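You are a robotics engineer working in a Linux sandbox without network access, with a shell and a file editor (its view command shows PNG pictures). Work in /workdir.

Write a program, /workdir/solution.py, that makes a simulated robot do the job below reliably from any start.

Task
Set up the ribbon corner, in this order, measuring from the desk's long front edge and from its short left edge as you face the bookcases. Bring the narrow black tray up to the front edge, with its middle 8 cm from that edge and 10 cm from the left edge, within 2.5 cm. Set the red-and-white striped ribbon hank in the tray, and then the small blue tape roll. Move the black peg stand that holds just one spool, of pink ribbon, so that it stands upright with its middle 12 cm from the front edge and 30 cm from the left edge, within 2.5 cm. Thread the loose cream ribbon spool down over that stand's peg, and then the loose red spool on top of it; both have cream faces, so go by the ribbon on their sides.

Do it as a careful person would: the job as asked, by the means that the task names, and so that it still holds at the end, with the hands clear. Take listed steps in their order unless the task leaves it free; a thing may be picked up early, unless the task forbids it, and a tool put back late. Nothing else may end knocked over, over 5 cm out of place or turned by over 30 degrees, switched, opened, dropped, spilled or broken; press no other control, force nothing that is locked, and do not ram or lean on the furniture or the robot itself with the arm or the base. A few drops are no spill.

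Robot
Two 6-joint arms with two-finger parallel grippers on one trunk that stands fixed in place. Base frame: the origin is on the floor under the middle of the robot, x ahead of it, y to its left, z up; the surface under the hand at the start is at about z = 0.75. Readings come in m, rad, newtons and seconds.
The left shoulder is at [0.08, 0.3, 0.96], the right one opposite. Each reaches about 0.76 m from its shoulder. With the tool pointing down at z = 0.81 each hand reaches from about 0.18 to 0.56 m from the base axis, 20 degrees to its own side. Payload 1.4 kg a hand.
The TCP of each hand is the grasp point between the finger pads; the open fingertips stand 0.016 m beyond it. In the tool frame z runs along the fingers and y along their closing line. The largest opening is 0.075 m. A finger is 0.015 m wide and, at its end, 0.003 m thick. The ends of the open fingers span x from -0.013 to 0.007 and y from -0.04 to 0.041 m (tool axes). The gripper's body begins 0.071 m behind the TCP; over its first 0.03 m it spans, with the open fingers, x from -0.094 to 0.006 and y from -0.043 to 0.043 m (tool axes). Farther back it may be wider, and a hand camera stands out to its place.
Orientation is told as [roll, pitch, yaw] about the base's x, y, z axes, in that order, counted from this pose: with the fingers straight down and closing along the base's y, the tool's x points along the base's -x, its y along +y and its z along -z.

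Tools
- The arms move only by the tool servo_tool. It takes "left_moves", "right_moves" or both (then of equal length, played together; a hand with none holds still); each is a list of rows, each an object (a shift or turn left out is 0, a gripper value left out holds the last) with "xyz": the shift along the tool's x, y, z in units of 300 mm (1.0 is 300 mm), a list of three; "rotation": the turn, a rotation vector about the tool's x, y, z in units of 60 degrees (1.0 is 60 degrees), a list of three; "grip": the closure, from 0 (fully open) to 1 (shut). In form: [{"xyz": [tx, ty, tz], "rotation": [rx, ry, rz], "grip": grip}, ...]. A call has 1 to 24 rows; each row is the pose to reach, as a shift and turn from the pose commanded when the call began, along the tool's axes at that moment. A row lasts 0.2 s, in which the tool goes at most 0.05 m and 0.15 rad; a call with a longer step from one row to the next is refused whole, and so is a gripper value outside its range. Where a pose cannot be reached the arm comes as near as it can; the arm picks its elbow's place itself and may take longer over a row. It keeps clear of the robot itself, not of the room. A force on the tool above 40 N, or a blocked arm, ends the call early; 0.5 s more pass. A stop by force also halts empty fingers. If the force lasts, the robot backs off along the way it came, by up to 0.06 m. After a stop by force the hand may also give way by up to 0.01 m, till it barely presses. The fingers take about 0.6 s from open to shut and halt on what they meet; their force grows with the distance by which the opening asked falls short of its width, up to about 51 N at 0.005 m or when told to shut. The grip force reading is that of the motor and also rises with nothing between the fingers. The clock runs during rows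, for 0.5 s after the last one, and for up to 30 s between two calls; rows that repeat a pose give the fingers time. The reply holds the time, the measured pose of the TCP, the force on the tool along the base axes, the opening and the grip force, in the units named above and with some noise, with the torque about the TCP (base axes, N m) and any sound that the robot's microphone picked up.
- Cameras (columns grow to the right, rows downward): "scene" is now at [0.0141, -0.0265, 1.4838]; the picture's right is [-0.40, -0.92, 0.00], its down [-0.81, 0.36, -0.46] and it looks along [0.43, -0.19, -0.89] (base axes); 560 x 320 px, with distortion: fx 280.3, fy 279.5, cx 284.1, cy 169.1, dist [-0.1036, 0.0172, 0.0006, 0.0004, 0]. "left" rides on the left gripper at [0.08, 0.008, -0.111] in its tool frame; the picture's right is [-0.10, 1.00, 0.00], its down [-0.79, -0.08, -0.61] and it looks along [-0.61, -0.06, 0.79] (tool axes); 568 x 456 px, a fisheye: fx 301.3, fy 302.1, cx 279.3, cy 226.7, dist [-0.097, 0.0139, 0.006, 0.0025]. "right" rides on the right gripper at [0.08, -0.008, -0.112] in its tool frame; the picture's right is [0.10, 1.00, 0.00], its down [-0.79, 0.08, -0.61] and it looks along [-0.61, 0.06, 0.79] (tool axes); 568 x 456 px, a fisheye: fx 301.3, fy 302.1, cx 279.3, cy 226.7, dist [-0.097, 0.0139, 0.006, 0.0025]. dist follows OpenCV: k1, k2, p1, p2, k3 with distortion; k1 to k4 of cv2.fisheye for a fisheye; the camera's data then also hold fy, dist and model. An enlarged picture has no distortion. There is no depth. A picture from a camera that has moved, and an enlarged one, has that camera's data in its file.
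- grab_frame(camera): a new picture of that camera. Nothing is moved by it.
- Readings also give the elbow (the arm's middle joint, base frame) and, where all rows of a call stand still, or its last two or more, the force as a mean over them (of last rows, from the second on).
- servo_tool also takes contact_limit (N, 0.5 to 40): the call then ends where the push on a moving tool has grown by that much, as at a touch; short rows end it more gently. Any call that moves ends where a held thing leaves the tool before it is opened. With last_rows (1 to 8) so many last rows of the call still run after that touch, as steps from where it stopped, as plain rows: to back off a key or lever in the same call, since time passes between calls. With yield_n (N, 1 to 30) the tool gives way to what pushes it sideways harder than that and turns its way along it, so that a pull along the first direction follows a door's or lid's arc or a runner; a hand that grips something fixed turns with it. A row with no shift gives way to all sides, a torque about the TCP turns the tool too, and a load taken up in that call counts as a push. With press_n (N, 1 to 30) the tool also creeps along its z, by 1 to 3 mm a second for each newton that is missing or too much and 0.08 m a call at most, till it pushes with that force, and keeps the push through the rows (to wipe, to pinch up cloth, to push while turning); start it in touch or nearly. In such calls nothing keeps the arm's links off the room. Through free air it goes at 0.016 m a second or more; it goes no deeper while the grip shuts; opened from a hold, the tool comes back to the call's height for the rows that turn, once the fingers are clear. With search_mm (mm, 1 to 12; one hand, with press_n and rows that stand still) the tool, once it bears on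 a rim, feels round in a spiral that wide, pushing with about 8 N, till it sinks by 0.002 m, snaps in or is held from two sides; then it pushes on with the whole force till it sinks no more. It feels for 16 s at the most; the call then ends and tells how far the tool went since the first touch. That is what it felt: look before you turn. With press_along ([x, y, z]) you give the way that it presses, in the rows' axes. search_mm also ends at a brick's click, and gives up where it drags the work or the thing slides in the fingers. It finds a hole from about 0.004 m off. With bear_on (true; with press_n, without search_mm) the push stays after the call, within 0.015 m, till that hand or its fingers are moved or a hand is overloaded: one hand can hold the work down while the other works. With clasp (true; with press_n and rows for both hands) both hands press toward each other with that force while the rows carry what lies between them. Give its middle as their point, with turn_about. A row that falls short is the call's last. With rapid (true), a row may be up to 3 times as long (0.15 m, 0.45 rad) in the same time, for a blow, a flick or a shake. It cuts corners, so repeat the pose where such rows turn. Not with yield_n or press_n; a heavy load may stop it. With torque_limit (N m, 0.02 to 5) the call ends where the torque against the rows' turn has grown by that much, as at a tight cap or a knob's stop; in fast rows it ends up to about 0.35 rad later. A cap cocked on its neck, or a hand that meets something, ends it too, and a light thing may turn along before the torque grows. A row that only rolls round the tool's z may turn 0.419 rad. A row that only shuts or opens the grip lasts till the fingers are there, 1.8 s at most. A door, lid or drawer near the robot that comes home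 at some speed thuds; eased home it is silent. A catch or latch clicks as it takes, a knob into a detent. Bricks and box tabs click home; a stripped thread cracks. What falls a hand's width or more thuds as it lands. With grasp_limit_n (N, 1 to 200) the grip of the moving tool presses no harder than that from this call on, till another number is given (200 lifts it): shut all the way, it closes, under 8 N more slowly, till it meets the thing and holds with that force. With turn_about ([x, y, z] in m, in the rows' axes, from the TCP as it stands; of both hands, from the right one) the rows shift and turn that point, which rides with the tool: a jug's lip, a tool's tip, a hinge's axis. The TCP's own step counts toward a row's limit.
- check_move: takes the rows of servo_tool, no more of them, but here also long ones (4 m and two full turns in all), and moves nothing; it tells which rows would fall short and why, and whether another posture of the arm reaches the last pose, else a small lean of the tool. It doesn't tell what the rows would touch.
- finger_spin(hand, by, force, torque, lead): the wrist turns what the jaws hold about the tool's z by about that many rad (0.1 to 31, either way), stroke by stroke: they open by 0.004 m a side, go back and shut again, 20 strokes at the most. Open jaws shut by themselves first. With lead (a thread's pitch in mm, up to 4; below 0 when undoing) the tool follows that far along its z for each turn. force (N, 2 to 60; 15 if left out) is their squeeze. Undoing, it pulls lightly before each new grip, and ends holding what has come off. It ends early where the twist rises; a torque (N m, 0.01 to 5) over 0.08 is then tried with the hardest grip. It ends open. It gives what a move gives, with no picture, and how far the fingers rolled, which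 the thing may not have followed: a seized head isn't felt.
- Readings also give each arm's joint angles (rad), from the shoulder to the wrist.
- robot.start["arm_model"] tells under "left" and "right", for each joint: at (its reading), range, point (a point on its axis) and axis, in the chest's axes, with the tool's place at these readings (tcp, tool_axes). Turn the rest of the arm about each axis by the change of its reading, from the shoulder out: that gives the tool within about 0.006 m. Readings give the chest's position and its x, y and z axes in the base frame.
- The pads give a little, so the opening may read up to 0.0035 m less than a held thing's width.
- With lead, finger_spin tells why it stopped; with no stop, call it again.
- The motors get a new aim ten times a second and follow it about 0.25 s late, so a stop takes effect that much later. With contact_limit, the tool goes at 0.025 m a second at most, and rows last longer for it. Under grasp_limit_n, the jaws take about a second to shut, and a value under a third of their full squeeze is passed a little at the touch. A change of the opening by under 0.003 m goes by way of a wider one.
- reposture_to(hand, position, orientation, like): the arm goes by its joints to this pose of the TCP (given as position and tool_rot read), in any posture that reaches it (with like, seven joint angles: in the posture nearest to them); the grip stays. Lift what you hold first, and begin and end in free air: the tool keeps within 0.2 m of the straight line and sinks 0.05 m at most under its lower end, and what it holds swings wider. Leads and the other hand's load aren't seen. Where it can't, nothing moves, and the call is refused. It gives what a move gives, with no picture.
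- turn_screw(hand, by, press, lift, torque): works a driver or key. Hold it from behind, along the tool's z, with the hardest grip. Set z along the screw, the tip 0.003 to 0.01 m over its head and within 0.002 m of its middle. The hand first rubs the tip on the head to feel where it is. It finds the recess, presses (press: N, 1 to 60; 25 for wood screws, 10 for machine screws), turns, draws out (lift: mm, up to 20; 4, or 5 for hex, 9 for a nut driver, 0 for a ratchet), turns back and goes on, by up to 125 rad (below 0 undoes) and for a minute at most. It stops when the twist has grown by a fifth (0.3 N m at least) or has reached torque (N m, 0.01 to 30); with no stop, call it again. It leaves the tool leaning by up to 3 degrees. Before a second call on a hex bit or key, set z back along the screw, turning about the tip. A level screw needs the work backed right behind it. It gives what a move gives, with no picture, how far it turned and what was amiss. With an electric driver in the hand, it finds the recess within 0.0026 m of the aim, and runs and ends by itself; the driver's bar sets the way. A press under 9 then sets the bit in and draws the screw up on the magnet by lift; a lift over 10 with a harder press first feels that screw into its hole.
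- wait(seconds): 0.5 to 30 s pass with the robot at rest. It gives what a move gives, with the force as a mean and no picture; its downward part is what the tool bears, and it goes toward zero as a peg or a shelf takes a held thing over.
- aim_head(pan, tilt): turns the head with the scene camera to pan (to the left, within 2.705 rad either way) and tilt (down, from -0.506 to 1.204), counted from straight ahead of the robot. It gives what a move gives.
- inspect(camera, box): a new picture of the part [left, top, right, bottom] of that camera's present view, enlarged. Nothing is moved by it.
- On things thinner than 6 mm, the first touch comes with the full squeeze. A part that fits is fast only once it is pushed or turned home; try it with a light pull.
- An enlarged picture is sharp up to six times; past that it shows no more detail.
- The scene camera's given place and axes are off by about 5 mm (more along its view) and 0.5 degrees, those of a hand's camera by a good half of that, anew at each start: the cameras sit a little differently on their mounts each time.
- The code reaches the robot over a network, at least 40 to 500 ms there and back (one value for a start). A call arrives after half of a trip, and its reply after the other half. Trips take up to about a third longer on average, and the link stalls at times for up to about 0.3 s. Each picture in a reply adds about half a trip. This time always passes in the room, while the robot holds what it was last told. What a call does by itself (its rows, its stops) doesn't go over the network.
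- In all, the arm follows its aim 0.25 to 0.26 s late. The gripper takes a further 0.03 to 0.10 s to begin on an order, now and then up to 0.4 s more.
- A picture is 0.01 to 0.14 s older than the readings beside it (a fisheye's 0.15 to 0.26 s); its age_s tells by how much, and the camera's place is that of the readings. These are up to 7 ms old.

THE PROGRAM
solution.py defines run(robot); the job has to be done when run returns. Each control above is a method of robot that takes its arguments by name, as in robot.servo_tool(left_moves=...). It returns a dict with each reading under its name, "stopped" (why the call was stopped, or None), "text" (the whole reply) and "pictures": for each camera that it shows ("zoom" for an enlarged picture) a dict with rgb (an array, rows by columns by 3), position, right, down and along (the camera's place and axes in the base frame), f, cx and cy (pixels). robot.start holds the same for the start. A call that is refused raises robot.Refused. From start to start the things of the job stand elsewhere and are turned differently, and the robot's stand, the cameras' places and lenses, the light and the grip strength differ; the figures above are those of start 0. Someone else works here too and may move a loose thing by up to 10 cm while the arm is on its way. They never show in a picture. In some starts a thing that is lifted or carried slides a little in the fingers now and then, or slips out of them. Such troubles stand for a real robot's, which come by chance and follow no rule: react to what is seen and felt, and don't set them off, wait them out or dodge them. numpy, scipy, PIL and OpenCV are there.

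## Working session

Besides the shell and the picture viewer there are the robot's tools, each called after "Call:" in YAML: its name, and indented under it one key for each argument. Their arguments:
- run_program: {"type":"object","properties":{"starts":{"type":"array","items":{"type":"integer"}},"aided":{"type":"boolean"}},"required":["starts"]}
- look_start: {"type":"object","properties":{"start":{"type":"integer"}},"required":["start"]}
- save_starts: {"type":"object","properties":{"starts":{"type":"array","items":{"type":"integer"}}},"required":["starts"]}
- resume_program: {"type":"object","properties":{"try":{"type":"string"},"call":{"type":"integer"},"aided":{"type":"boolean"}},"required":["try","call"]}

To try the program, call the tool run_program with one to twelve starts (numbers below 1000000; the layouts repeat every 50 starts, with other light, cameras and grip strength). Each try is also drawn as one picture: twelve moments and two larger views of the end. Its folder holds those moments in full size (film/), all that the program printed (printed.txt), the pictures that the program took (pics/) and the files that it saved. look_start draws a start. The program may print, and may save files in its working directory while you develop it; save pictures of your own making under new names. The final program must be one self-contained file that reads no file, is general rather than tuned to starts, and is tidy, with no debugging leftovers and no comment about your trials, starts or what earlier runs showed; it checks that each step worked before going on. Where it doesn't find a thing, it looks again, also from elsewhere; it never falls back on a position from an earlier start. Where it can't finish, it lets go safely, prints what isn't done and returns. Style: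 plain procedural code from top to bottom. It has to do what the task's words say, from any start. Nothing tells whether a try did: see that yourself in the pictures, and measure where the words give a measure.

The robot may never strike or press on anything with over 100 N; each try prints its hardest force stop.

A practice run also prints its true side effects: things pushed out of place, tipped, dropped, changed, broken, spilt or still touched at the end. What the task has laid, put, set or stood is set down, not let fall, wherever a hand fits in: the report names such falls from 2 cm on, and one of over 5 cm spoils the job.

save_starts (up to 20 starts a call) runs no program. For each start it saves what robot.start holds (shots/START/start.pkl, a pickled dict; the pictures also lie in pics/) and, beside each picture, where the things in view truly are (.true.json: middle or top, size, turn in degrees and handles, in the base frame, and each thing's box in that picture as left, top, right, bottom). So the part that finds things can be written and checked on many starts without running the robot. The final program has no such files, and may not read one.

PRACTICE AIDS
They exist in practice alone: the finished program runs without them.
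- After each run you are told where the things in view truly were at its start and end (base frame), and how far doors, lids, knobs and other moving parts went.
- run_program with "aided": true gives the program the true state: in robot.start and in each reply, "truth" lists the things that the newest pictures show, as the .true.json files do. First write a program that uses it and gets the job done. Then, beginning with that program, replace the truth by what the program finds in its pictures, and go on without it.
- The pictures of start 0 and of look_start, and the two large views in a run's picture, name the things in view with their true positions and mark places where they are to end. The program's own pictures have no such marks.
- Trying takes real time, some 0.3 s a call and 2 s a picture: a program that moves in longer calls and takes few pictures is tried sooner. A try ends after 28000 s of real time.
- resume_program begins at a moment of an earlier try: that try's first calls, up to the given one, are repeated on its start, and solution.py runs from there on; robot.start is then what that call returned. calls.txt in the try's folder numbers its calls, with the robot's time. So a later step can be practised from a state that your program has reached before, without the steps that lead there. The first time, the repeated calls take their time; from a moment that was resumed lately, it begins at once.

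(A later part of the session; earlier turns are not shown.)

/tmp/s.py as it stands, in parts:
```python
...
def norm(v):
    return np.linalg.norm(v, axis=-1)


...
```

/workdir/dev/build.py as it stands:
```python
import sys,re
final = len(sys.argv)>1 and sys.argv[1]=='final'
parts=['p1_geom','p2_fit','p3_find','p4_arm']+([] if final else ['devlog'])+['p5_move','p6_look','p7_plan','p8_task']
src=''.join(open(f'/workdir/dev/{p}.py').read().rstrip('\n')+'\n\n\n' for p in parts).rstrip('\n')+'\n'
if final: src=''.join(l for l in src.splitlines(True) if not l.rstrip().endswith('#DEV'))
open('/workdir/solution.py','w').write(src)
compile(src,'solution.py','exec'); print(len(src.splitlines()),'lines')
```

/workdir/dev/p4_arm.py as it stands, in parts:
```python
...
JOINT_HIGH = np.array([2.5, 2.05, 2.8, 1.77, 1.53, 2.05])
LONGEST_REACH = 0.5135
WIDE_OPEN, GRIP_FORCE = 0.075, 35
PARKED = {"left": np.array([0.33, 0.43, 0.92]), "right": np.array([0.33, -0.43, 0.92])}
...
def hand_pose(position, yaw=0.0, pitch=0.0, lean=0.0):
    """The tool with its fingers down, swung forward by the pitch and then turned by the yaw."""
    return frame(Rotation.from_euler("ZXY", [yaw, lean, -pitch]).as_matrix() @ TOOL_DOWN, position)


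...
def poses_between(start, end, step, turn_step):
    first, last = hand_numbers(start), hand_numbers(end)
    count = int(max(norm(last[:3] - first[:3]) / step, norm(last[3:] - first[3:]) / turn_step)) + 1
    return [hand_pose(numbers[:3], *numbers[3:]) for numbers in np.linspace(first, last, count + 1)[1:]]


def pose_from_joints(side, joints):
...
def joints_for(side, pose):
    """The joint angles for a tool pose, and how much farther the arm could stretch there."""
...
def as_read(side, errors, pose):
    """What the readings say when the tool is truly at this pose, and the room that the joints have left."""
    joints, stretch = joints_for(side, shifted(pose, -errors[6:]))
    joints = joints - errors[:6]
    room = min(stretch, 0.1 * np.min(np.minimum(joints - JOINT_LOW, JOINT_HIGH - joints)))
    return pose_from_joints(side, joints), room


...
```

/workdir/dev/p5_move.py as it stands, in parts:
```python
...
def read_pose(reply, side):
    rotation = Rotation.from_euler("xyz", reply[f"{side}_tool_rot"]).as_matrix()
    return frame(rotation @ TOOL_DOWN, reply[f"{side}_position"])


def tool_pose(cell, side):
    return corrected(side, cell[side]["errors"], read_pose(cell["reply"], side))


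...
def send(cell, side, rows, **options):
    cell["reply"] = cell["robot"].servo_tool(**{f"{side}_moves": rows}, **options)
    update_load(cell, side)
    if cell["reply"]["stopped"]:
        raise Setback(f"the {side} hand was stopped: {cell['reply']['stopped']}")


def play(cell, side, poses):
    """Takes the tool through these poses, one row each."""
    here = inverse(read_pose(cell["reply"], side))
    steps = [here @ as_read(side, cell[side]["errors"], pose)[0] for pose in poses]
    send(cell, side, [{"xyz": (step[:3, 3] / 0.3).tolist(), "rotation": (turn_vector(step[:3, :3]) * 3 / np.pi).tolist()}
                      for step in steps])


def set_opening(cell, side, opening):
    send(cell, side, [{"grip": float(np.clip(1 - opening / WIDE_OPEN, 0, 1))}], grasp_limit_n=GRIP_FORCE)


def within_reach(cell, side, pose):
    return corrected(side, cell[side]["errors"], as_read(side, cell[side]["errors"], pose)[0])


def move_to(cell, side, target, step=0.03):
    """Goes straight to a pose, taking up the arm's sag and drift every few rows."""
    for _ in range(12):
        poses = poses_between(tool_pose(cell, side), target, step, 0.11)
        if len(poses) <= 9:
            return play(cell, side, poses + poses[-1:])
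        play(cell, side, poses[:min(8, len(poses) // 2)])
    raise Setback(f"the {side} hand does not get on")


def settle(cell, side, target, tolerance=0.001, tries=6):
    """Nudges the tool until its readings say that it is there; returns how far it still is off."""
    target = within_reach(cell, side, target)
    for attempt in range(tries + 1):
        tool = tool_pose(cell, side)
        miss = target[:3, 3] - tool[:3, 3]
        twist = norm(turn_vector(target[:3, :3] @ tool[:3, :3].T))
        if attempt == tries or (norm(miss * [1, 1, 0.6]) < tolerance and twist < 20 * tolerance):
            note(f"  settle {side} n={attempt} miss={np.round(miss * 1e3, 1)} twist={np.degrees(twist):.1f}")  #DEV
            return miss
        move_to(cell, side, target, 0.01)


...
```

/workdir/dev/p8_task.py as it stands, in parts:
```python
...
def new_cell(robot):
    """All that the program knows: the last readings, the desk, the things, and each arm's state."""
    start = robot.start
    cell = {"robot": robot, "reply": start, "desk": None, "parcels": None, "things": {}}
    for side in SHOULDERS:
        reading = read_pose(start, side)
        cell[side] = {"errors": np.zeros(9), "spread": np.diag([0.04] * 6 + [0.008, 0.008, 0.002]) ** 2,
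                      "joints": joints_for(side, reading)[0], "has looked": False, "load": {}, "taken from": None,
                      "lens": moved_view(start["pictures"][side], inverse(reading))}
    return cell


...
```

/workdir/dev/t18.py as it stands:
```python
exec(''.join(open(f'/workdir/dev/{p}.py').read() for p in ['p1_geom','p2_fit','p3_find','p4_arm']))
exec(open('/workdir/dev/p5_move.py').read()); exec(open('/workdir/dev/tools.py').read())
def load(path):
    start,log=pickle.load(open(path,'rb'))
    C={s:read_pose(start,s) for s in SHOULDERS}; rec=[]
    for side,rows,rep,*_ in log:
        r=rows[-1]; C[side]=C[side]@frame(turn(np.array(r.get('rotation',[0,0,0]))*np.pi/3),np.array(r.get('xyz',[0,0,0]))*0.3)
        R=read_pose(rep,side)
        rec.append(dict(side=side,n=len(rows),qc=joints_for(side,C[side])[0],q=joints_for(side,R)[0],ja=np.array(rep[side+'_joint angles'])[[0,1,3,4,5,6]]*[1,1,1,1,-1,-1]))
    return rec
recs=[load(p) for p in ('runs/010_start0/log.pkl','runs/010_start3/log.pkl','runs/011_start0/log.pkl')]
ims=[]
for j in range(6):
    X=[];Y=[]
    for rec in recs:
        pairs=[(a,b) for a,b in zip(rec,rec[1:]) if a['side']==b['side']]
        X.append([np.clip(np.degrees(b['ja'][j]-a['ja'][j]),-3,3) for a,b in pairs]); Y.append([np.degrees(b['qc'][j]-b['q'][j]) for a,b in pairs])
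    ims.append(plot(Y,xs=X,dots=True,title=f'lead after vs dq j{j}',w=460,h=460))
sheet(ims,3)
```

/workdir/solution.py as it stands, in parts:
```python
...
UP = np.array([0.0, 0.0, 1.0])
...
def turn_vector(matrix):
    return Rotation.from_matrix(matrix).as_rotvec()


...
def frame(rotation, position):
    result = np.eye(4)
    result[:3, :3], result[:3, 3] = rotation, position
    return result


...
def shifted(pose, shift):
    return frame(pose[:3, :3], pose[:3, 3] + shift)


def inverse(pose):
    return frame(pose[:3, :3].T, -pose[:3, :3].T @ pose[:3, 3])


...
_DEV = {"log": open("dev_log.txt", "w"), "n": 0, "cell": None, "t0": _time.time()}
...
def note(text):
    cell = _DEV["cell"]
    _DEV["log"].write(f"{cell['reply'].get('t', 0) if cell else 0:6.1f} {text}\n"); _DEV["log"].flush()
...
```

View /workdir/view/a.png

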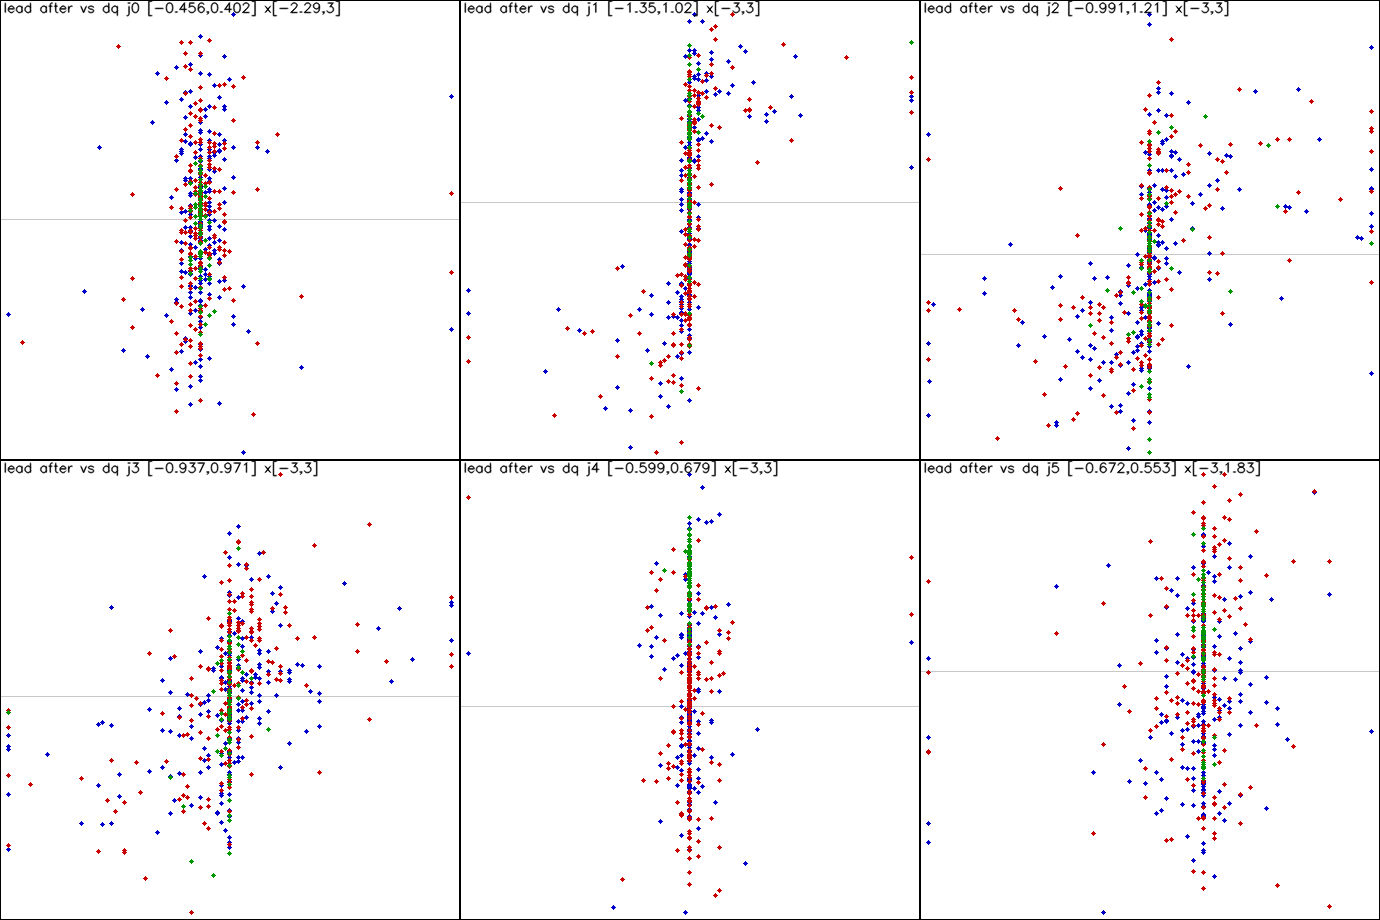

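```bash
cd /workdir; cat >> dev/t18.py <<'E'
for rec in recs:
    pairs=[(a,b) for a,b in zip(rec,rec[1:]) if a['side']==b['side'] and b['n']<=2 and a['n']<=2]
    DQC=np.degrees([b['qc']-a['qc'] for a,b in pairs]); L0=np.degrees([a['qc']-a['q'] for a,b in pairs]); DQ=np.degrees([b['q']-a['q'] for a,b in pairs])
    size=norm(DQC[:,:3])
    print('---')
    for j in range(6):
        best=None
        for band in np.arange(0,1.3,0.05):
          for bias in np.arange(-0.3,0.31,0.05):
            x=L0[:,j]+DQC[:,j]-bias; pred=np.sign(x)*np.maximum(np.abs(x)-band,0)
            A=np.c_[pred,DQC[:,j]]; k=np.linalg.lstsq(A,DQ[:,j],rcond=None)[0]; res=DQ[:,j]-A@k
            if best is None or res.std()<best[0]: best=(res.std(),band,bias,k,res)
        res=best[4]
        A=np.c_[DQC,L0]; k2=np.linalg.lstsq(A,res,rcond=None)[0]
        print(j,'std %.3f band %.2f bias %.2f'%best[:3],best[3],'by size',[round(res[(size>=a)&(size<b)].std(),3) for a,b in ((0,0.3),(0.3,0.7),(0.7,1.5),(1.5,9))],'after lin',round((res-A@k2).std(),3),np.round(k2,2))
E
python3 dev/t18.py 2>&1 | sed 's/np.float64//g'
```

```text
---
0 std 0.075 band 0.25 bias -0.05 [0.5634 0.3223] by size [(0.043), (0.078), (0.085), (0.082)] after lin 0.072 [ 0.02 -0.    0.01  0.02  0.04 -0.01  0.09  0.01  0.    0.02 -0.03  0.02]
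1 std 0.109 band 0.80 bias -0.10 [0.9135 0.0714] by size [(0.068), (0.081), (0.118), (0.162)] after lin 0.104 [-0.   -0.05 -0.08 -0.08 -0.04  0.02  0.09  0.06  0.01 -0.03 -0.01  0.03]
2 std 0.204 band 0.45 bias 0.05 [0.8659 0.1126] by size [(0.157), (0.123), (0.233), (0.292)] after lin 0.196 [ 0.09  0.18  0.21  0.17  0.08  0.01 -0.21  0.    0.03  0.03  0.06 -0.24]
3 std 0.178 band 0.25 bias -0.10 [0.7093 0.2337] by size [(0.128), (0.151), (0.22), (0.188)] after lin 0.174 [-0.12 -0.08 -0.11 -0.09 -0.05 -0.04  0.14  0.02  0.03  0.04  0.    0.13]
4 std 0.079 band 0.30 bias 0.05 [0.7619 0.1145] by size [(0.048), (0.075), (0.094), (0.088)] after lin 0.076 [-0.02  0.01  0.01 -0.01 -0.01  0.02 -0.06 -0.01  0.   -0.01  0.04 -0.03]
5 std 0.116 band 0.20 bias -0.05 [0.8312 0.0897] by size [(0.082), (0.116), (0.12), (0.137)] after lin 0.115 [-0.03 -0.02 -0.02 -0.02 -0.02 -0.01  0.07  0.04  0.03  0.03  0.03  0.02]
---
0 std 0.079 band 0.15 bias -0.00 [0.51   0.3185] by size [(0.045), (0.084), (0.091), (0.082)] after lin 0.077 [-0.01 -0.01  0.   -0.    0.02 -0.02  0.07  0.01  0.02  0.01 -0.02  0.03]
1 std 0.116 band 0.70 bias -0.10 [0.8503 0.0237] by size [(0.048), (0.08), (0.14), (0.165)] after lin 0.105 [-0.03  0.   -0.04 -0.08  0.02 -0.03  0.03  0.04  0.    0.   -0.03 -0.03]
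2 std 0.189 band 0.40 bias -0.00 [ 0.9445 -0.0037] by size [(0.108), (0.132), (0.235), (0.251)] after lin 0.187 [ 0.03 -0.03 -0.    0.02 -0.03  0.01 -0.    0.01  0.01 -0.02 -0.07  0.05]
3 std 0.173 band 0.25 bias -0.00 [0.7052 0.1424] by size [(0.124), (0.148), (0.208), (0.191)] after lin 0.17 [-0.03  0.06  0.07  0.06  0.01 -0.02  0.1  -0.01 -0.01 -0.    0.1   0.  ]
4 std 0.084 band 0.30 bias -0.05 [0.7023 0.1655] by size [(0.069), (0.093), (0.086), (0.081)] after lin 0.081 [-0.    0.02 -0.   -0.02 -0.01 -0.    0.02  0.01 -0.01 -0.    0.07 -0.05]
5 std 0.111 band 0.30 bias -0.00 [0.7264 0.1923] by size [(0.082), (0.107), (0.108), (0.145)] after lin 0.104 [-0.06  0.05  0.01 -0.01 -0.01 -0.03  0.16 -0.01  0.03  0.06  0.06  0.04]
---
0 std 0.034 band 0.00 bias -0.00 [0.1444 0.3401] by size [(0.034), (0.031), (0.034), (0.047)] after lin 0.03 [ 0.11 -0.03 -0.    0.02  0.11  0.08  0.09  0.01  0.07  0.07  0.04 -0.01]
1 std 0.044 band 1.05 bias -0.20 [3.2758 0.0325] by size [(0.031), (0.057), (0.055), (0.003)] after lin 0.038 [-0.04 -0.29 -0.29 -0.29  0.09 -0.01 -0.05  0.01  0.    0.01  0.   -0.01]
2 std 0.156 band 0.55 bias -0.15 [0.7242 0.2041] by size [(0.081), (0.156), (0.341), (0.179)] after lin 0.107 [ 0.12  0.89  0.82  0.72 -0.21 -0.7  -0.17  0.05  0.3   0.13  0.14 -0.58]
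3 std 0.108 band 0.10 bias -0.10 [0.3145 0.1834] by size [(0.074), (0.124), (0.143), (0.121)] after lin 0.085 [-0.24 -1.15 -1.07 -0.89 -0.01  0.17 -0.23 -0.04 -0.08 -0.03 -0.11  0.2 ]
4 std 0.028 band 0.25 bias 0.30 [3.0478 0.2381] by size [(0.025), (0.031), (0.034), (0.024)] after lin 0.024 [-0.15 -0.13 -0.12 -0.13 -0.01 -0.16 -0.01 -0.01 -0.03 -0.03 -0.01  0.04]
5 std 0.040 band 0.20 bias -0.00 [0.222  0.0918] by size [(0.032), (0.045), (0.049), (0.016)] after lin 0.033 [-0.22 -0.02 -0.04 -0.06  0.1  -0.19 -0.08  0.01 -0.07 -0.05 -0.04  0.04]
```

```bash
cd /workdir; python3 - <<'E'
import re
p='dev/p5_move.py'; s=open(p).read()
old=s[s.index('def play(cell'):s.index('def set_opening')]
new='''def play(cell, side, poses):
    """Takes the tool through these poses, one row each. Each joint is led by as much as its friction holds back."""
    arm = cell[side]
    joints = first = joints_for(side, read_pose(cell["reply"], side))[0]
    lead = np.clip(arm["aim"] - joints, -FRICTION - 0.02, FRICTION + 0.02)
    here, rows = inverse(pose_from_joints(side, joints + lead)), []
    for pose in poses:
        target = joints_for(side, as_read(side, arm["errors"], pose)[0])[0]
        lead = np.select([target - joints > 0.0007, target - joints < -0.0007],
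                         [np.maximum(lead, arm["leads"][1]), np.minimum(lead, arm["leads"][0])], lead)
        joints = target
        step = here @ pose_from_joints(side, joints + lead)
        rows.append({"xyz": (step[:3, 3] / 0.3).tolist(), "rotation": (turn_vector(step[:3, :3]) * 3 / np.pi).tolist()})
    arm["aim"] = joints + lead
    send(cell, side, rows + rows[-1:])
    joints = joints_for(side, read_pose(cell["reply"], side))[0]
    slid = np.array([(joints - first < -0.006) & (lead <= arm["leads"][0]), (joints - first > 0.006) & (lead >= arm["leads"][1])])
    arm["leads"] = arm["leads"] + 0.2 * slid * np.clip(arm["aim"] - joints - arm["leads"], -0.005, 0.005)


'''
s=s.replace(old,new)
old=s[s.index('def move_to(cell'):s.index('def settle(')]
new='''def move_to(cell, side, target, step=0.03):
    poses = poses_between(tool_pose(cell, side), target, step, 0.085)
    for first in range(0, len(poses), 23):
        play(cell, side, poses[first:first + 23])


'''
s=s.replace(old,new)
s=s.replace('''    if cell["reply"]["stopped"]:
''','''    if cell["reply"]["stopped"]:
        cell[side]["aim"] = joints_for(side, read_pose(cell["reply"], side))[0]
''')
open(p,'w').write(s)
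p='dev/p4_arm.py'; s=open(p).read()
s=s.replace('LONGEST_REACH = 0.5135\n','FRICTION = np.radians([0.1, 0.65, 0.35, 0.2, 0.25, 0.15])\nLONGEST_REACH = 0.5135\n')
open(p,'w').write(s)
p='dev/p8_task.py'; s=open(p).read()
s=s.replace('''"has looked": False,''','''"aim": joints_for(side, reading)[0],
                      "leads": np.array([-FRICTION, FRICTION]), "has looked": False,''')
open(p,'w').write(s)
E
cat > dev/exp6.py <<'E'
import pickle
def old_move(cell,side,target):
    here=inverse(read_pose(cell['reply'],side)); step=here@target
    C=pose_from_joints(side,cell[side]['aim'])@step; cell[side]['aim']=joints_for(side,C)[0]
    send(cell,side,[{"xyz": (step[:3, 3] / 0.3).tolist(), "rotation": (turn_vector(step[:3, :3]) * 3 / np.pi).tolist()}]*2)
def run(robot):
    rng=np.random.default_rng(1); log=[]; cell=new_cell(robot); _DEV['cell']=cell
    for side,T in [('right',hand_pose([0.5,-0.24,0.86],-1.3,-0.3)),('right',hand_pose([0.40,-0.1,0.97],-1.3,-0.3)),('left',hand_pose([0.36,0.15,0.83],0,0.4))]:
        for U in (shifted(tool_pose(cell,side),UP*0.04),shifted(T,UP*0.04),T):
            move_to(cell,side,U); log.append(('long',0,0,(U-tool_pose(cell,side))[:3,3],cell[side]['leads'].copy()))
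        for k in range(24):
            s=[0.001,0.003,0.008][k%3]; mode='new' if k%2 else 'old'
            U=shifted(tool_pose(cell,side),rng.normal(size=3)*s); U=frame(T[:3,:3],U[:3,3]+0.2*(T-U)[:3,3])
            for n in range(4):
                (move_to if mode=='new' else old_move)(cell,side,U)
                log.append((mode,s,n,(U-tool_pose(cell,side))[:3,3],cell[side]['leads'].copy()))
    pickle.dump(log,open('log.pkl','wb'))
E
python3 dev/build.py; cat dev/exp6.py >> solution.py; cat dev/t6.py
```

```text
1499 lines
for f in ('p1_geom','p2_fit','p3_find','tools'): exec(open(f'dev/{f}.py').read())
ims=[]
for side in ('right','left'):
    acc=[]
    for i in range(40):
        d=pickle.load(open(f'shots/{i}/start.pkl','rb')); v=prepared(d['pictures'][side])
        Tt=frame(Rotation.from_euler('xyz',d[side+'_tool_rot']).as_matrix()@TOOL_DOWN,d[side+'_position'])
        Z,Y=np.meshgrid(np.arange(0.03,-0.11,-0.0002),np.arange(-0.09,0.09,0.0002),indexing='ij')
        acc.append(sample(v['light'],project(v,apply(Tt,np.stack([0*Y+0.006,Y,Z],-1)))))
        if i<2: print(side,apply(inverse(Tt),v['position']),camera_axes(v)@Tt[:3,:3])
    m=np.median(acc,0); im=cv2.cvtColor((255*np.clip(m,0,1)**0.6).astype(np.uint8),cv2.COLOR_GRAY2BGR)
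    for k in range(0,900,50):
        for j in range(0,700,50): cv2.circle(im,(k,j),2 if (k==450 or j==150) else 1,(0,0,255),-1)
    ims.append(im)
    if side=='right':
        for z in np.arange(0.018,-0.06,-0.004):
            row=m[int(round((0.03-z)/0.0002))]; dk=row<0.62
            e=np.nonzero(np.diff(dk.astype(int)))[0]
            print('%.3f'%z,(-0.09+(e+0.5)*0.0002).round(4))
sheet(ims,2)
```

Call:
run_program:
  starts: [0]

```text
start 0: the program ran to its end; ended at 394 s after 297 calls; force stops 0; side effects: none; picture: runs/012_start0/film.png
truly, at the start (base frame, m): ribbon tray middle [0.437, 0.101, 0.758], turned 0.0 degrees; white packing desk middle [0.755, -0.95, 0.375], turned -90.0 degrees; striped ribbon hank middle [0.577, 0.169, 0.757], turned 132.0 degrees; ribbon tray top [0.437, 0.101, 0.754], turned 0.0 degrees; washi tape roll middle [0.48, -0.032, 0.758], turned 129.0 degrees; tall ribbon stand middle [0.563, -0.115, 0.82], turned -112.0 degrees; ribbon spool middle [0.507, -0.239, 0.762], turned -133.0 degrees; ribbon spool middle [0.401, -0.202, 0.762], turned 84.0 degrees; sheet of tissue paper middle [0.405, -0.44, 0.75], its own corners [[0.305, -0.315, 0.75], [0.305, -0.565, 0.75], [0.505, -0.565, 0.75], [0.505, -0.315, 0.75]], 100% lying open; ribbon spool middle [0.563, -0.115, 0.77], turned -112.0 degrees; flat yellow parcel middle [0.703, -0.478, 0.757], turned -32.0 degrees; flat pink parcel middle [0.708, -0.484, 0.764], turned -31.0 degrees; bubble wrap sheet middle [0.699, -0.495, 0.752], turned -90.0 degrees; small filled mailer middle [0.748, -0.477, 0.833], turned -90.0 degrees; crumpled filled mailer middle [0.826, -0.288, 0.85], turned -90.0 degrees
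truly, at the end (base frame, m): ribbon tray middle [0.437, 0.101, 0.758], turned 0.0 degrees; white packing desk middle [0.755, -0.95, 0.375], turned -90.0 degrees; striped ribbon hank middle [0.577, 0.169, 0.757], turned 132.0 degrees; ribbon tray top [0.437, 0.101, 0.754], turned 0.0 degrees; washi tape roll middle [0.48, -0.032, 0.758], turned 129.0 degrees; tall ribbon stand middle [0.563, -0.115, 0.82], turned -112.0 degrees; ribbon spool middle [0.507, -0.239, 0.762], turned -133.0 degrees; ribbon spool middle [0.401, -0.202, 0.762], turned 84.0 degrees; ribbon spool middle [0.563, -0.115, 0.77], turned -112.0 degrees; sheet of tissue paper middle [0.405, -0.44, 0.75], its own corners [[0.305, -0.315, 0.75], [0.305, -0.565, 0.75], [0.505, -0.565, 0.75], [0.505, -0.315, 0.75]], 100% lying open
```

```bash
cd /workdir; cat > dev/t19.py <<'E'
import pickle,sys,numpy as np
np.set_printoptions(precision=2,suppress=True,linewidth=170)
log=pickle.load(open(sys.argv[1],'rb'))
for l in log:
    if l[0]=='long': print(l[3]*1e3,np.degrees(l[4]).ravel())
for mode in sorted({l[0] for l in log}-{'long'}):
    for s in (0.001,0.003,0.008):
        print(mode,s,*[np.sqrt(np.mean(np.square([l[3] for l in log if l[:3]==(mode,s,n)]),0))*1e3 for n in range(4)])
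print(np.degrees(log[-1][4]))
E
python3 dev/t19.py runs/012_start0/log.pkl
```

```text
[ 0.8 -0.3  0.1] [-0.1  -0.61 -0.41 -0.2  -0.25 -0.15  0.1   0.65  0.35  0.22  0.25  0.15]
[ 0.  -0.4 -1.6] [-0.13 -0.61 -0.41 -0.2  -0.25 -0.17  0.1   0.65  0.35  0.22  0.31  0.15]
[-0.3  0.1 -0.1] [-0.13 -0.61 -0.41 -0.26 -0.25 -0.17  0.1   0.62  0.41  0.22  0.31  0.15]
[-1.4 -0.2 -0.9] [-0.13 -0.88 -0.11  0.   -0.25 -0.29  0.23  0.65  0.12 -0.12  0.27  0.07]
[ 0.8  0.4 -3.1] [-0.13 -0.83 -0.11  0.   -0.25 -0.33  0.22  0.65  0.12 -0.09  0.29  0.07]
[ 0.   0.1 -1.1] [-0.13 -0.83 -0.11 -0.04 -0.25 -0.33  0.22  0.65  0.16 -0.09  0.29  0.07]
[0.8 0.4 0.2] [-0.1  -0.65 -0.37 -0.2  -0.25 -0.15  0.1   0.65  0.35  0.18  0.25  0.15]
[ 0.9  0.  -0.3] [-0.12 -0.62 -0.37 -0.23 -0.25 -0.15  0.1   0.65  0.34  0.18  0.31  0.15]
[ 0.7 -1.1  0.8] [-0.12 -0.62 -0.37 -0.23 -0.25 -0.15  0.1   0.66  0.28  0.18  0.28  0.15]
new 0.001 [0.74 0.61 1.01] [0.85 0.42 1.06] [1.01 0.62 1.04] [1.17 0.54 1.02]
new 0.003 [0.98 0.92 1.73] [0.96 0.65 1.27] [1.21 0.29 1.33] [0.84 0.59 0.68]
new 0.008 [0.82 1.05 1.23] [0.65 0.7  0.87] [1.03 0.68 0.82] [0.86 0.59 0.69]
old 0.001 [1.16 0.66 1.8 ] [1.06 0.48 1.62] [0.85 0.43 1.47] [1.01 0.6  1.59]
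old 0.003 [1.79 1.41 3.53] [1.03 0.53 2.  ] [0.94 0.43 1.61] [0.6  0.37 1.29]
old 0.008 [2.27 1.5  3.8 ] [1.15 0.69 1.62] [1.44 0.88 1.96] [0.97 0.4  2.02]
[[-0.17 -0.55 -0.34 -0.03 -0.15 -0.27]
 [ 0.23  0.57  0.13  0.14  0.26  0.13]]
```

```bash
cd /workdir; cat > dev/exp7.py <<'E'
def run(robot):
    cell=new_cell(robot); _DEV['cell']=cell
    side,T='right',hand_pose([0.40,-0.1,0.94],-1.3,-0.3)
    move_to(cell,side,shifted(T,UP*0.04)); move_to(cell,side,T)
    Rm=T[:3,:3]
    for d,n,hold in (([0,0,0.012],1,0),([0,0,0.012],4,4),([0.008,0.008,0.008],2,1),([0.008,0.008,0.008],8,8)):
        P=[]
        for k in range(16):
            v=Rm.T@np.array(d)*(1 if k%2==0 else -1)
            rows=[{'xyz':list(v*(i+1)/n/0.3)} for i in range(n)]
            send(cell,side,rows+rows[-1:]*hold); P.append((read_pose(cell['reply'],side)-T)[:3,3]*1e3)
        P=np.array(P); note(f'{d} {n} {hold}\n{np.round(P[::2].T,1)}\n{np.round(P[1::2].T,1)}')
E
python3 dev/build.py; cat dev/exp7.py >> solution.py
```

```text
1499 lines
```

Call:
run_program:
  starts: [0]

```text
start 0: the program ran to its end; ended at 153 s after 66 calls; force stops 0; side effects: none; picture: runs/013_start0/film.png
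truly, at the start (base frame, m): ribbon tray middle [0.437, 0.101, 0.758], turned 0.0 degrees; white packing desk middle [0.755, -0.95, 0.375], turned -90.0 degrees; striped ribbon hank middle [0.577, 0.169, 0.757], turned 132.0 degrees; ribbon tray top [0.437, 0.101, 0.754], turned 0.0 degrees; washi tape roll middle [0.48, -0.032, 0.758], turned 129.0 degrees; tall ribbon stand middle [0.563, -0.115, 0.82], turned -112.0 degrees; ribbon spool middle [0.507, -0.239, 0.762], turned -133.0 degrees; ribbon spool middle [0.401, -0.202, 0.762], turned 84.0 degrees; sheet of tissue paper middle [0.405, -0.44, 0.75], its own corners [[0.305, -0.315, 0.75], [0.305, -0.565, 0.75], [0.505, -0.565, 0.75], [0.505, -0.315, 0.75]], 100% lying open; ribbon spool middle [0.563, -0.115, 0.77], turned -112.0 degrees; flat yellow parcel middle [0.703, -0.478, 0.757], turned -32.0 degrees; flat pink parcel middle [0.708, -0.484, 0.764], turned -31.0 degrees; bubble wrap sheet middle [0.699, -0.495, 0.752], turned -90.0 degrees; small filled mailer middle [0.748, -0.477, 0.833], turned -90.0 degrees; crumpled filled mailer middle [0.826, -0.288, 0.85], turned -90.0 degrees
truly, at the end (base frame, m): ribbon tray middle [0.437, 0.101, 0.758], turned 0.0 degrees; white packing desk middle [0.755, -0.95, 0.375], turned -90.0 degrees; striped ribbon hank middle [0.577, 0.169, 0.757], turned 132.0 degrees; ribbon tray top [0.437, 0.101, 0.754], turned 0.0 degrees; washi tape roll middle [0.48, -0.032, 0.758], turned 129.0 degrees; tall ribbon stand middle [0.563, -0.115, 0.82], turned -112.0 degrees; ribbon spool middle [0.507, -0.239, 0.762], turned -133.0 degrees; ribbon spool middle [0.401, -0.202, 0.762], turned 84.0 degrees; ribbon spool middle [0.563, -0.115, 0.77], turned -112.0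 degrees; sheet of tissue paper middle [0.405, -0.44, 0.75], its own corners [[0.305, -0.315, 0.75], [0.305, -0.565, 0.75], [0.505, -0.565, 0.75], [0.505, -0.315, 0.75]], 100% lying open
```

```bash
cd /workdir; cat runs/013_start0/dev_log.txt
```

```text
  23.3 [0, 0, 0.012] 1 0
[[-3.7 -2.4 -3.2 -3.4 -3.4 -3.2 -2.8 -2.8]
 [-1.3 -0.2 -0.1 -0.1  0.3  0.3  0.5  0.6]
 [ 1.7  3.6  3.   3.2  2.8  2.   3.9  3.3]]
[[-0.1 -1.2 -0.5 -1.1 -1.  -0.3 -0.3 -0.9]
 [ 0.   0.6  0.4  1.   1.1  1.4  1.   1.1]
 [-2.8 -3.6 -2.8 -3.3 -3.  -2.5 -2.2 -2.7]]
  63.3 [0, 0, 0.012] 4 4
[[-2.6 -3.  -2.8 -2.7 -2.9 -3.  -3.2 -2.9]
 [ 0.5  0.3  0.4  0.3  1.1  1.1  1.2  1.2]
 [ 3.2  2.   3.4  2.7  2.5  3.4  2.8  2.7]]
[[-1.2 -1.6 -1.2 -1.1 -1.9 -1.  -1.5 -1.6]
 [ 1.1  1.2  0.9  1.4  1.5  2.1  1.9  1.8]
 [-2.6 -3.7 -3.2 -3.1 -3.5 -2.5 -3.8 -3.4]]
  87.3 [0.008, 0.008, 0.008] 2 1
[[5.1 5.8 6.  5.6 6.3 6.  4.9 5.5]
 [7.9 8.1 7.9 8.1 8.2 8.5 8.1 8. ]
 [2.4 3.3 3.2 2.  3.2 2.7 2.8 3.4]]
[[ -3.1  -2.9  -3.1  -2.2  -2.6  -3.4  -3.   -2.8]
 [  3.3   3.2   3.1   3.5   3.2   3.1   3.3   3.3]
 [-11.9 -11.8 -11.6 -11.8 -11.3 -11.5 -12.2 -11.8]]
 152.9 [0.008, 0.008, 0.008] 8 8
[[5.2 5.4 5.2 5.7 5.3 5.4 5.7 5. ]
 [7.9 8.3 8.2 8.5 8.8 8.2 8.3 8. ]
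 [2.  1.6 2.  1.4 1.6 1.8 2.4 2. ]]
[[ -2.8  -2.7  -3.5  -2.6  -2.2  -2.9  -3.   -3.2]
 [  3.4   3.5   3.2   3.4   3.4   3.3   3.4   3.4]
 [-11.1 -11.1 -11.  -11.3 -11.1 -10.7 -10.5 -11.3]]
```

```bash
cd /workdir; python3 - <<'E'
p='dev/p5_move.py'; s=open(p).read()
old=s[s.index('def play(cell'):s.index('def set_opening')]
new='''def play(cell, side, poses):
    """Takes the tool through these poses, one row each. Each joint is led by as much as its friction holds back."""
    arm = cell[side]
    joints = first = joints_for(side, read_pose(cell["reply"], side))[0]
    here, lead, rows = inverse(pose_from_joints(side, joints + arm["lead"])), arm["lead"], []
    for pose in poses:
        change = joints_for(side, as_read(side, arm["errors"], pose)[0])[0] - joints
        joints, lead = joints + change, np.clip(lead + 6 * change, -FRICTION, FRICTION)
        step = here @ pose_from_joints(side, joints + lead)
        rows.append({"xyz": (step[:3, 3] / 0.3).tolist(), "rotation": (turn_vector(step[:3, :3]) * 3 / np.pi).tolist()})
    arm["lead"] = np.zeros(6)
    send(cell, side, rows + rows[-1:])
    reached = joints_for(side, read_pose(cell["reply"], side))[0]
    slid = (np.abs(reached - first) > 0.002) & (np.abs(lead) == FRICTION)
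    arm["lead"] = np.where(slid, lead, np.clip(joints + lead - reached, -FRICTION, FRICTION))


'''
s=s.replace(old,new)
s=s.replace('''        cell[side]["aim"] = joints_for(side, read_pose(cell["reply"], side))[0]
''','')
open(p,'w').write(s)
p='dev/p8_task.py'; s=open(p).read()
s=s.replace('''"aim": joints_for(side, reading)[0],
                      "leads": np.array([-FRICTION, FRICTION]), "has looked": False,''','''"lead": np.zeros(6), "has looked": False,''')
open(p,'w').write(s)
E
cat > dev/exp6.py <<'E'
import pickle
def run(robot):
    global FRICTION
    rng=np.random.default_rng(1); log=[]; cell=new_cell(robot); _DEV['cell']=cell; F0=FRICTION.copy()
    for side,T in [('right',hand_pose([0.5,-0.24,0.86],-1.3,-0.3)),('right',hand_pose([0.40,-0.1,0.97],-1.3,-0.3)),('left',hand_pose([0.36,0.15,0.83],0,0.4))]:
        FRICTION=F0
        for U in (shifted(tool_pose(cell,side),UP*0.04),shifted(T,UP*0.04),T):
            move_to(cell,side,U); log.append(('long',0,0,(U-tool_pose(cell,side))[:3,3],cell[side]['lead'].copy()))
        for k in range(30):
            s=[0.001,0.003,0.008][k%3]; mode='full' if k<15 else 'less'
            FRICTION=F0*(1 if mode=='full' else np.array([0.5,0.85,0.6,0.5,0.7,0.6]))
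            U=shifted(tool_pose(cell,side),rng.normal(size=3)*s); U=frame(T[:3,:3],U[:3,3]+0.2*(T-U)[:3,3])
            for n in range(4):
                move_to(cell,side,U)
                log.append((mode,s,n,(U-tool_pose(cell,side))[:3,3],cell[side]['lead'].copy()))
    pickle.dump(log,open('log.pkl','wb'))
E
python3 dev/build.py; cat dev/exp6.py >> solution.py
```

```text
1494 lines
```

Call:
run_program:
  starts: [0]

```text
start 0: the program ran to its end; ended at 487 s after 369 calls; force stops 0; side effects: none; picture: runs/014_start0/film.png
truly, at the start (base frame, m): ribbon tray middle [0.437, 0.101, 0.758], turned 0.0 degrees; white packing desk middle [0.755, -0.95, 0.375], turned -90.0 degrees; striped ribbon hank middle [0.577, 0.169, 0.757], turned 132.0 degrees; ribbon tray top [0.437, 0.101, 0.754], turned 0.0 degrees; washi tape roll middle [0.48, -0.032, 0.758], turned 129.0 degrees; tall ribbon stand middle [0.563, -0.115, 0.82], turned -112.0 degrees; ribbon spool middle [0.507, -0.239, 0.762], turned -133.0 degrees; ribbon spool middle [0.401, -0.202, 0.762], turned 84.0 degrees; sheet of tissue paper middle [0.405, -0.44, 0.75], its own corners [[0.305, -0.315, 0.75], [0.305, -0.565, 0.75], [0.505, -0.565, 0.75], [0.505, -0.315, 0.75]], 100% lying open; ribbon spool middle [0.563, -0.115, 0.77], turned -112.0 degrees; flat yellow parcel middle [0.703, -0.478, 0.757], turned -32.0 degrees; flat pink parcel middle [0.708, -0.484, 0.764], turned -31.0 degrees; bubble wrap sheet middle [0.699, -0.495, 0.752], turned -90.0 degrees; small filled mailer middle [0.748, -0.477, 0.833], turned -90.0 degrees; crumpled filled mailer middle [0.826, -0.288, 0.85], turned -90.0 degrees
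truly, at the end (base frame, m): ribbon tray middle [0.437, 0.101, 0.758], turned 0.0 degrees; white packing desk middle [0.755, -0.95, 0.375], turned -90.0 degrees; striped ribbon hank middle [0.577, 0.169, 0.757], turned 132.0 degrees; ribbon tray top [0.437, 0.101, 0.754], turned 0.0 degrees; washi tape roll middle [0.48, -0.032, 0.758], turned 129.0 degrees; tall ribbon stand middle [0.563, -0.115, 0.82], turned -112.0 degrees; ribbon spool middle [0.587, -0.215, 0.762], turned -131.0 degrees; ribbon spool middle [0.401, -0.202, 0.762], turned 84.0 degrees; ribbon spool middle [0.563, -0.115, 0.77], turned -112.0 degrees; sheet of tissue paper middle [0.405, -0.44, 0.75], its own corners [[0.305, -0.315, 0.75], [0.305, -0.565, 0.75], [0.505, -0.565, 0.75], [0.505, -0.315, 0.75]], 100% lying open
```

```bash
cd /workdir; python3 dev/t19.py runs/014_start0/log.pkl
```

```text
[ 0.9 -0.3  0.4] [-0.06 -0.65 -0.35  0.2  -0.   -0.06]
[-0.6 -0.6  0.6] [-0.1  -0.65  0.35 -0.2   0.25 -0.15]
[-0.5  0.2 -0.5] [-0.1   0.65  0.35 -0.2   0.25 -0.15]
[-0.2  0.2 -0.7] [-0.02 -0.65 -0.35  0.2  -0.18  0.13]
[-1.5  0.6 -0.4] [ 0.1  -0.65 -0.35  0.2   0.25 -0.15]
[ 0.8 -1.  -0.6] [ 0.1  -0.65  0.35 -0.2   0.25 -0.15]
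[ 0.5 -0.1  0.1] [-0.02 -0.65 -0.35  0.2   0.    0.02]
[-0.9 -0.6 -0.2] [-0.1  -0.65  0.35 -0.2   0.25  0.15]
[ 1.4 -0.3  0.4] [-0.1   0.65  0.35 -0.2   0.25  0.15]
full 0.001 [0.8  0.74 1.58] [1.24 0.57 1.21] [1.76 0.45 1.64] [1.39 0.54 1.21]
full 0.003 [0.82 1.03 1.29] [0.78 0.46 0.88] [0.89 0.47 0.86] [0.88 0.5  1.2 ]
full 0.008 [1.19 1.37 1.66] [1.3  0.53 1.46] [1.27 0.58 1.27] [0.78 0.67 1.03]
less 0.001 [1.06 0.78 1.39] [0.78 0.86 0.96] [0.6  0.46 0.72] [0.73 0.36 0.62]
less 0.003 [1.22 1.23 1.47] [1.13 0.63 1.18] [0.69 0.59 0.83] [0.8  0.58 1.02]
less 0.008 [1.29 0.91 2.12] [0.86 0.48 1.36] [0.88 0.46 1.02] [0.87 0.54 0.75]
[-0.05 -0.16 -0.07  0.1   0.17  0.09]
```

```bash
cd /workdir; sed -i 's/FRICTION = np.radians(\[0.1, 0.65, 0.35, 0.2, 0.25, 0.15\])/FRICTION = np.radians([0.06, 0.58, 0.24, 0.12, 0.19, 0.1])/' dev/p4_arm.py; python3 dev/t6.py | head -8
```

```text
right [ 0.0805 -0.0085 -0.1119] [[ 0.0995  0.995   0.0001]
 [-0.7876  0.0788 -0.6112]
 [-0.6081  0.0607  0.7915]]
right [ 0.0798 -0.0068 -0.1118] [[ 0.0982  0.9952  0.0018]
 [-0.7862  0.0787 -0.6129]
 [-0.61    0.0587  0.7902]]
0.018 []
0.014 [0.0389 0.0397]
```

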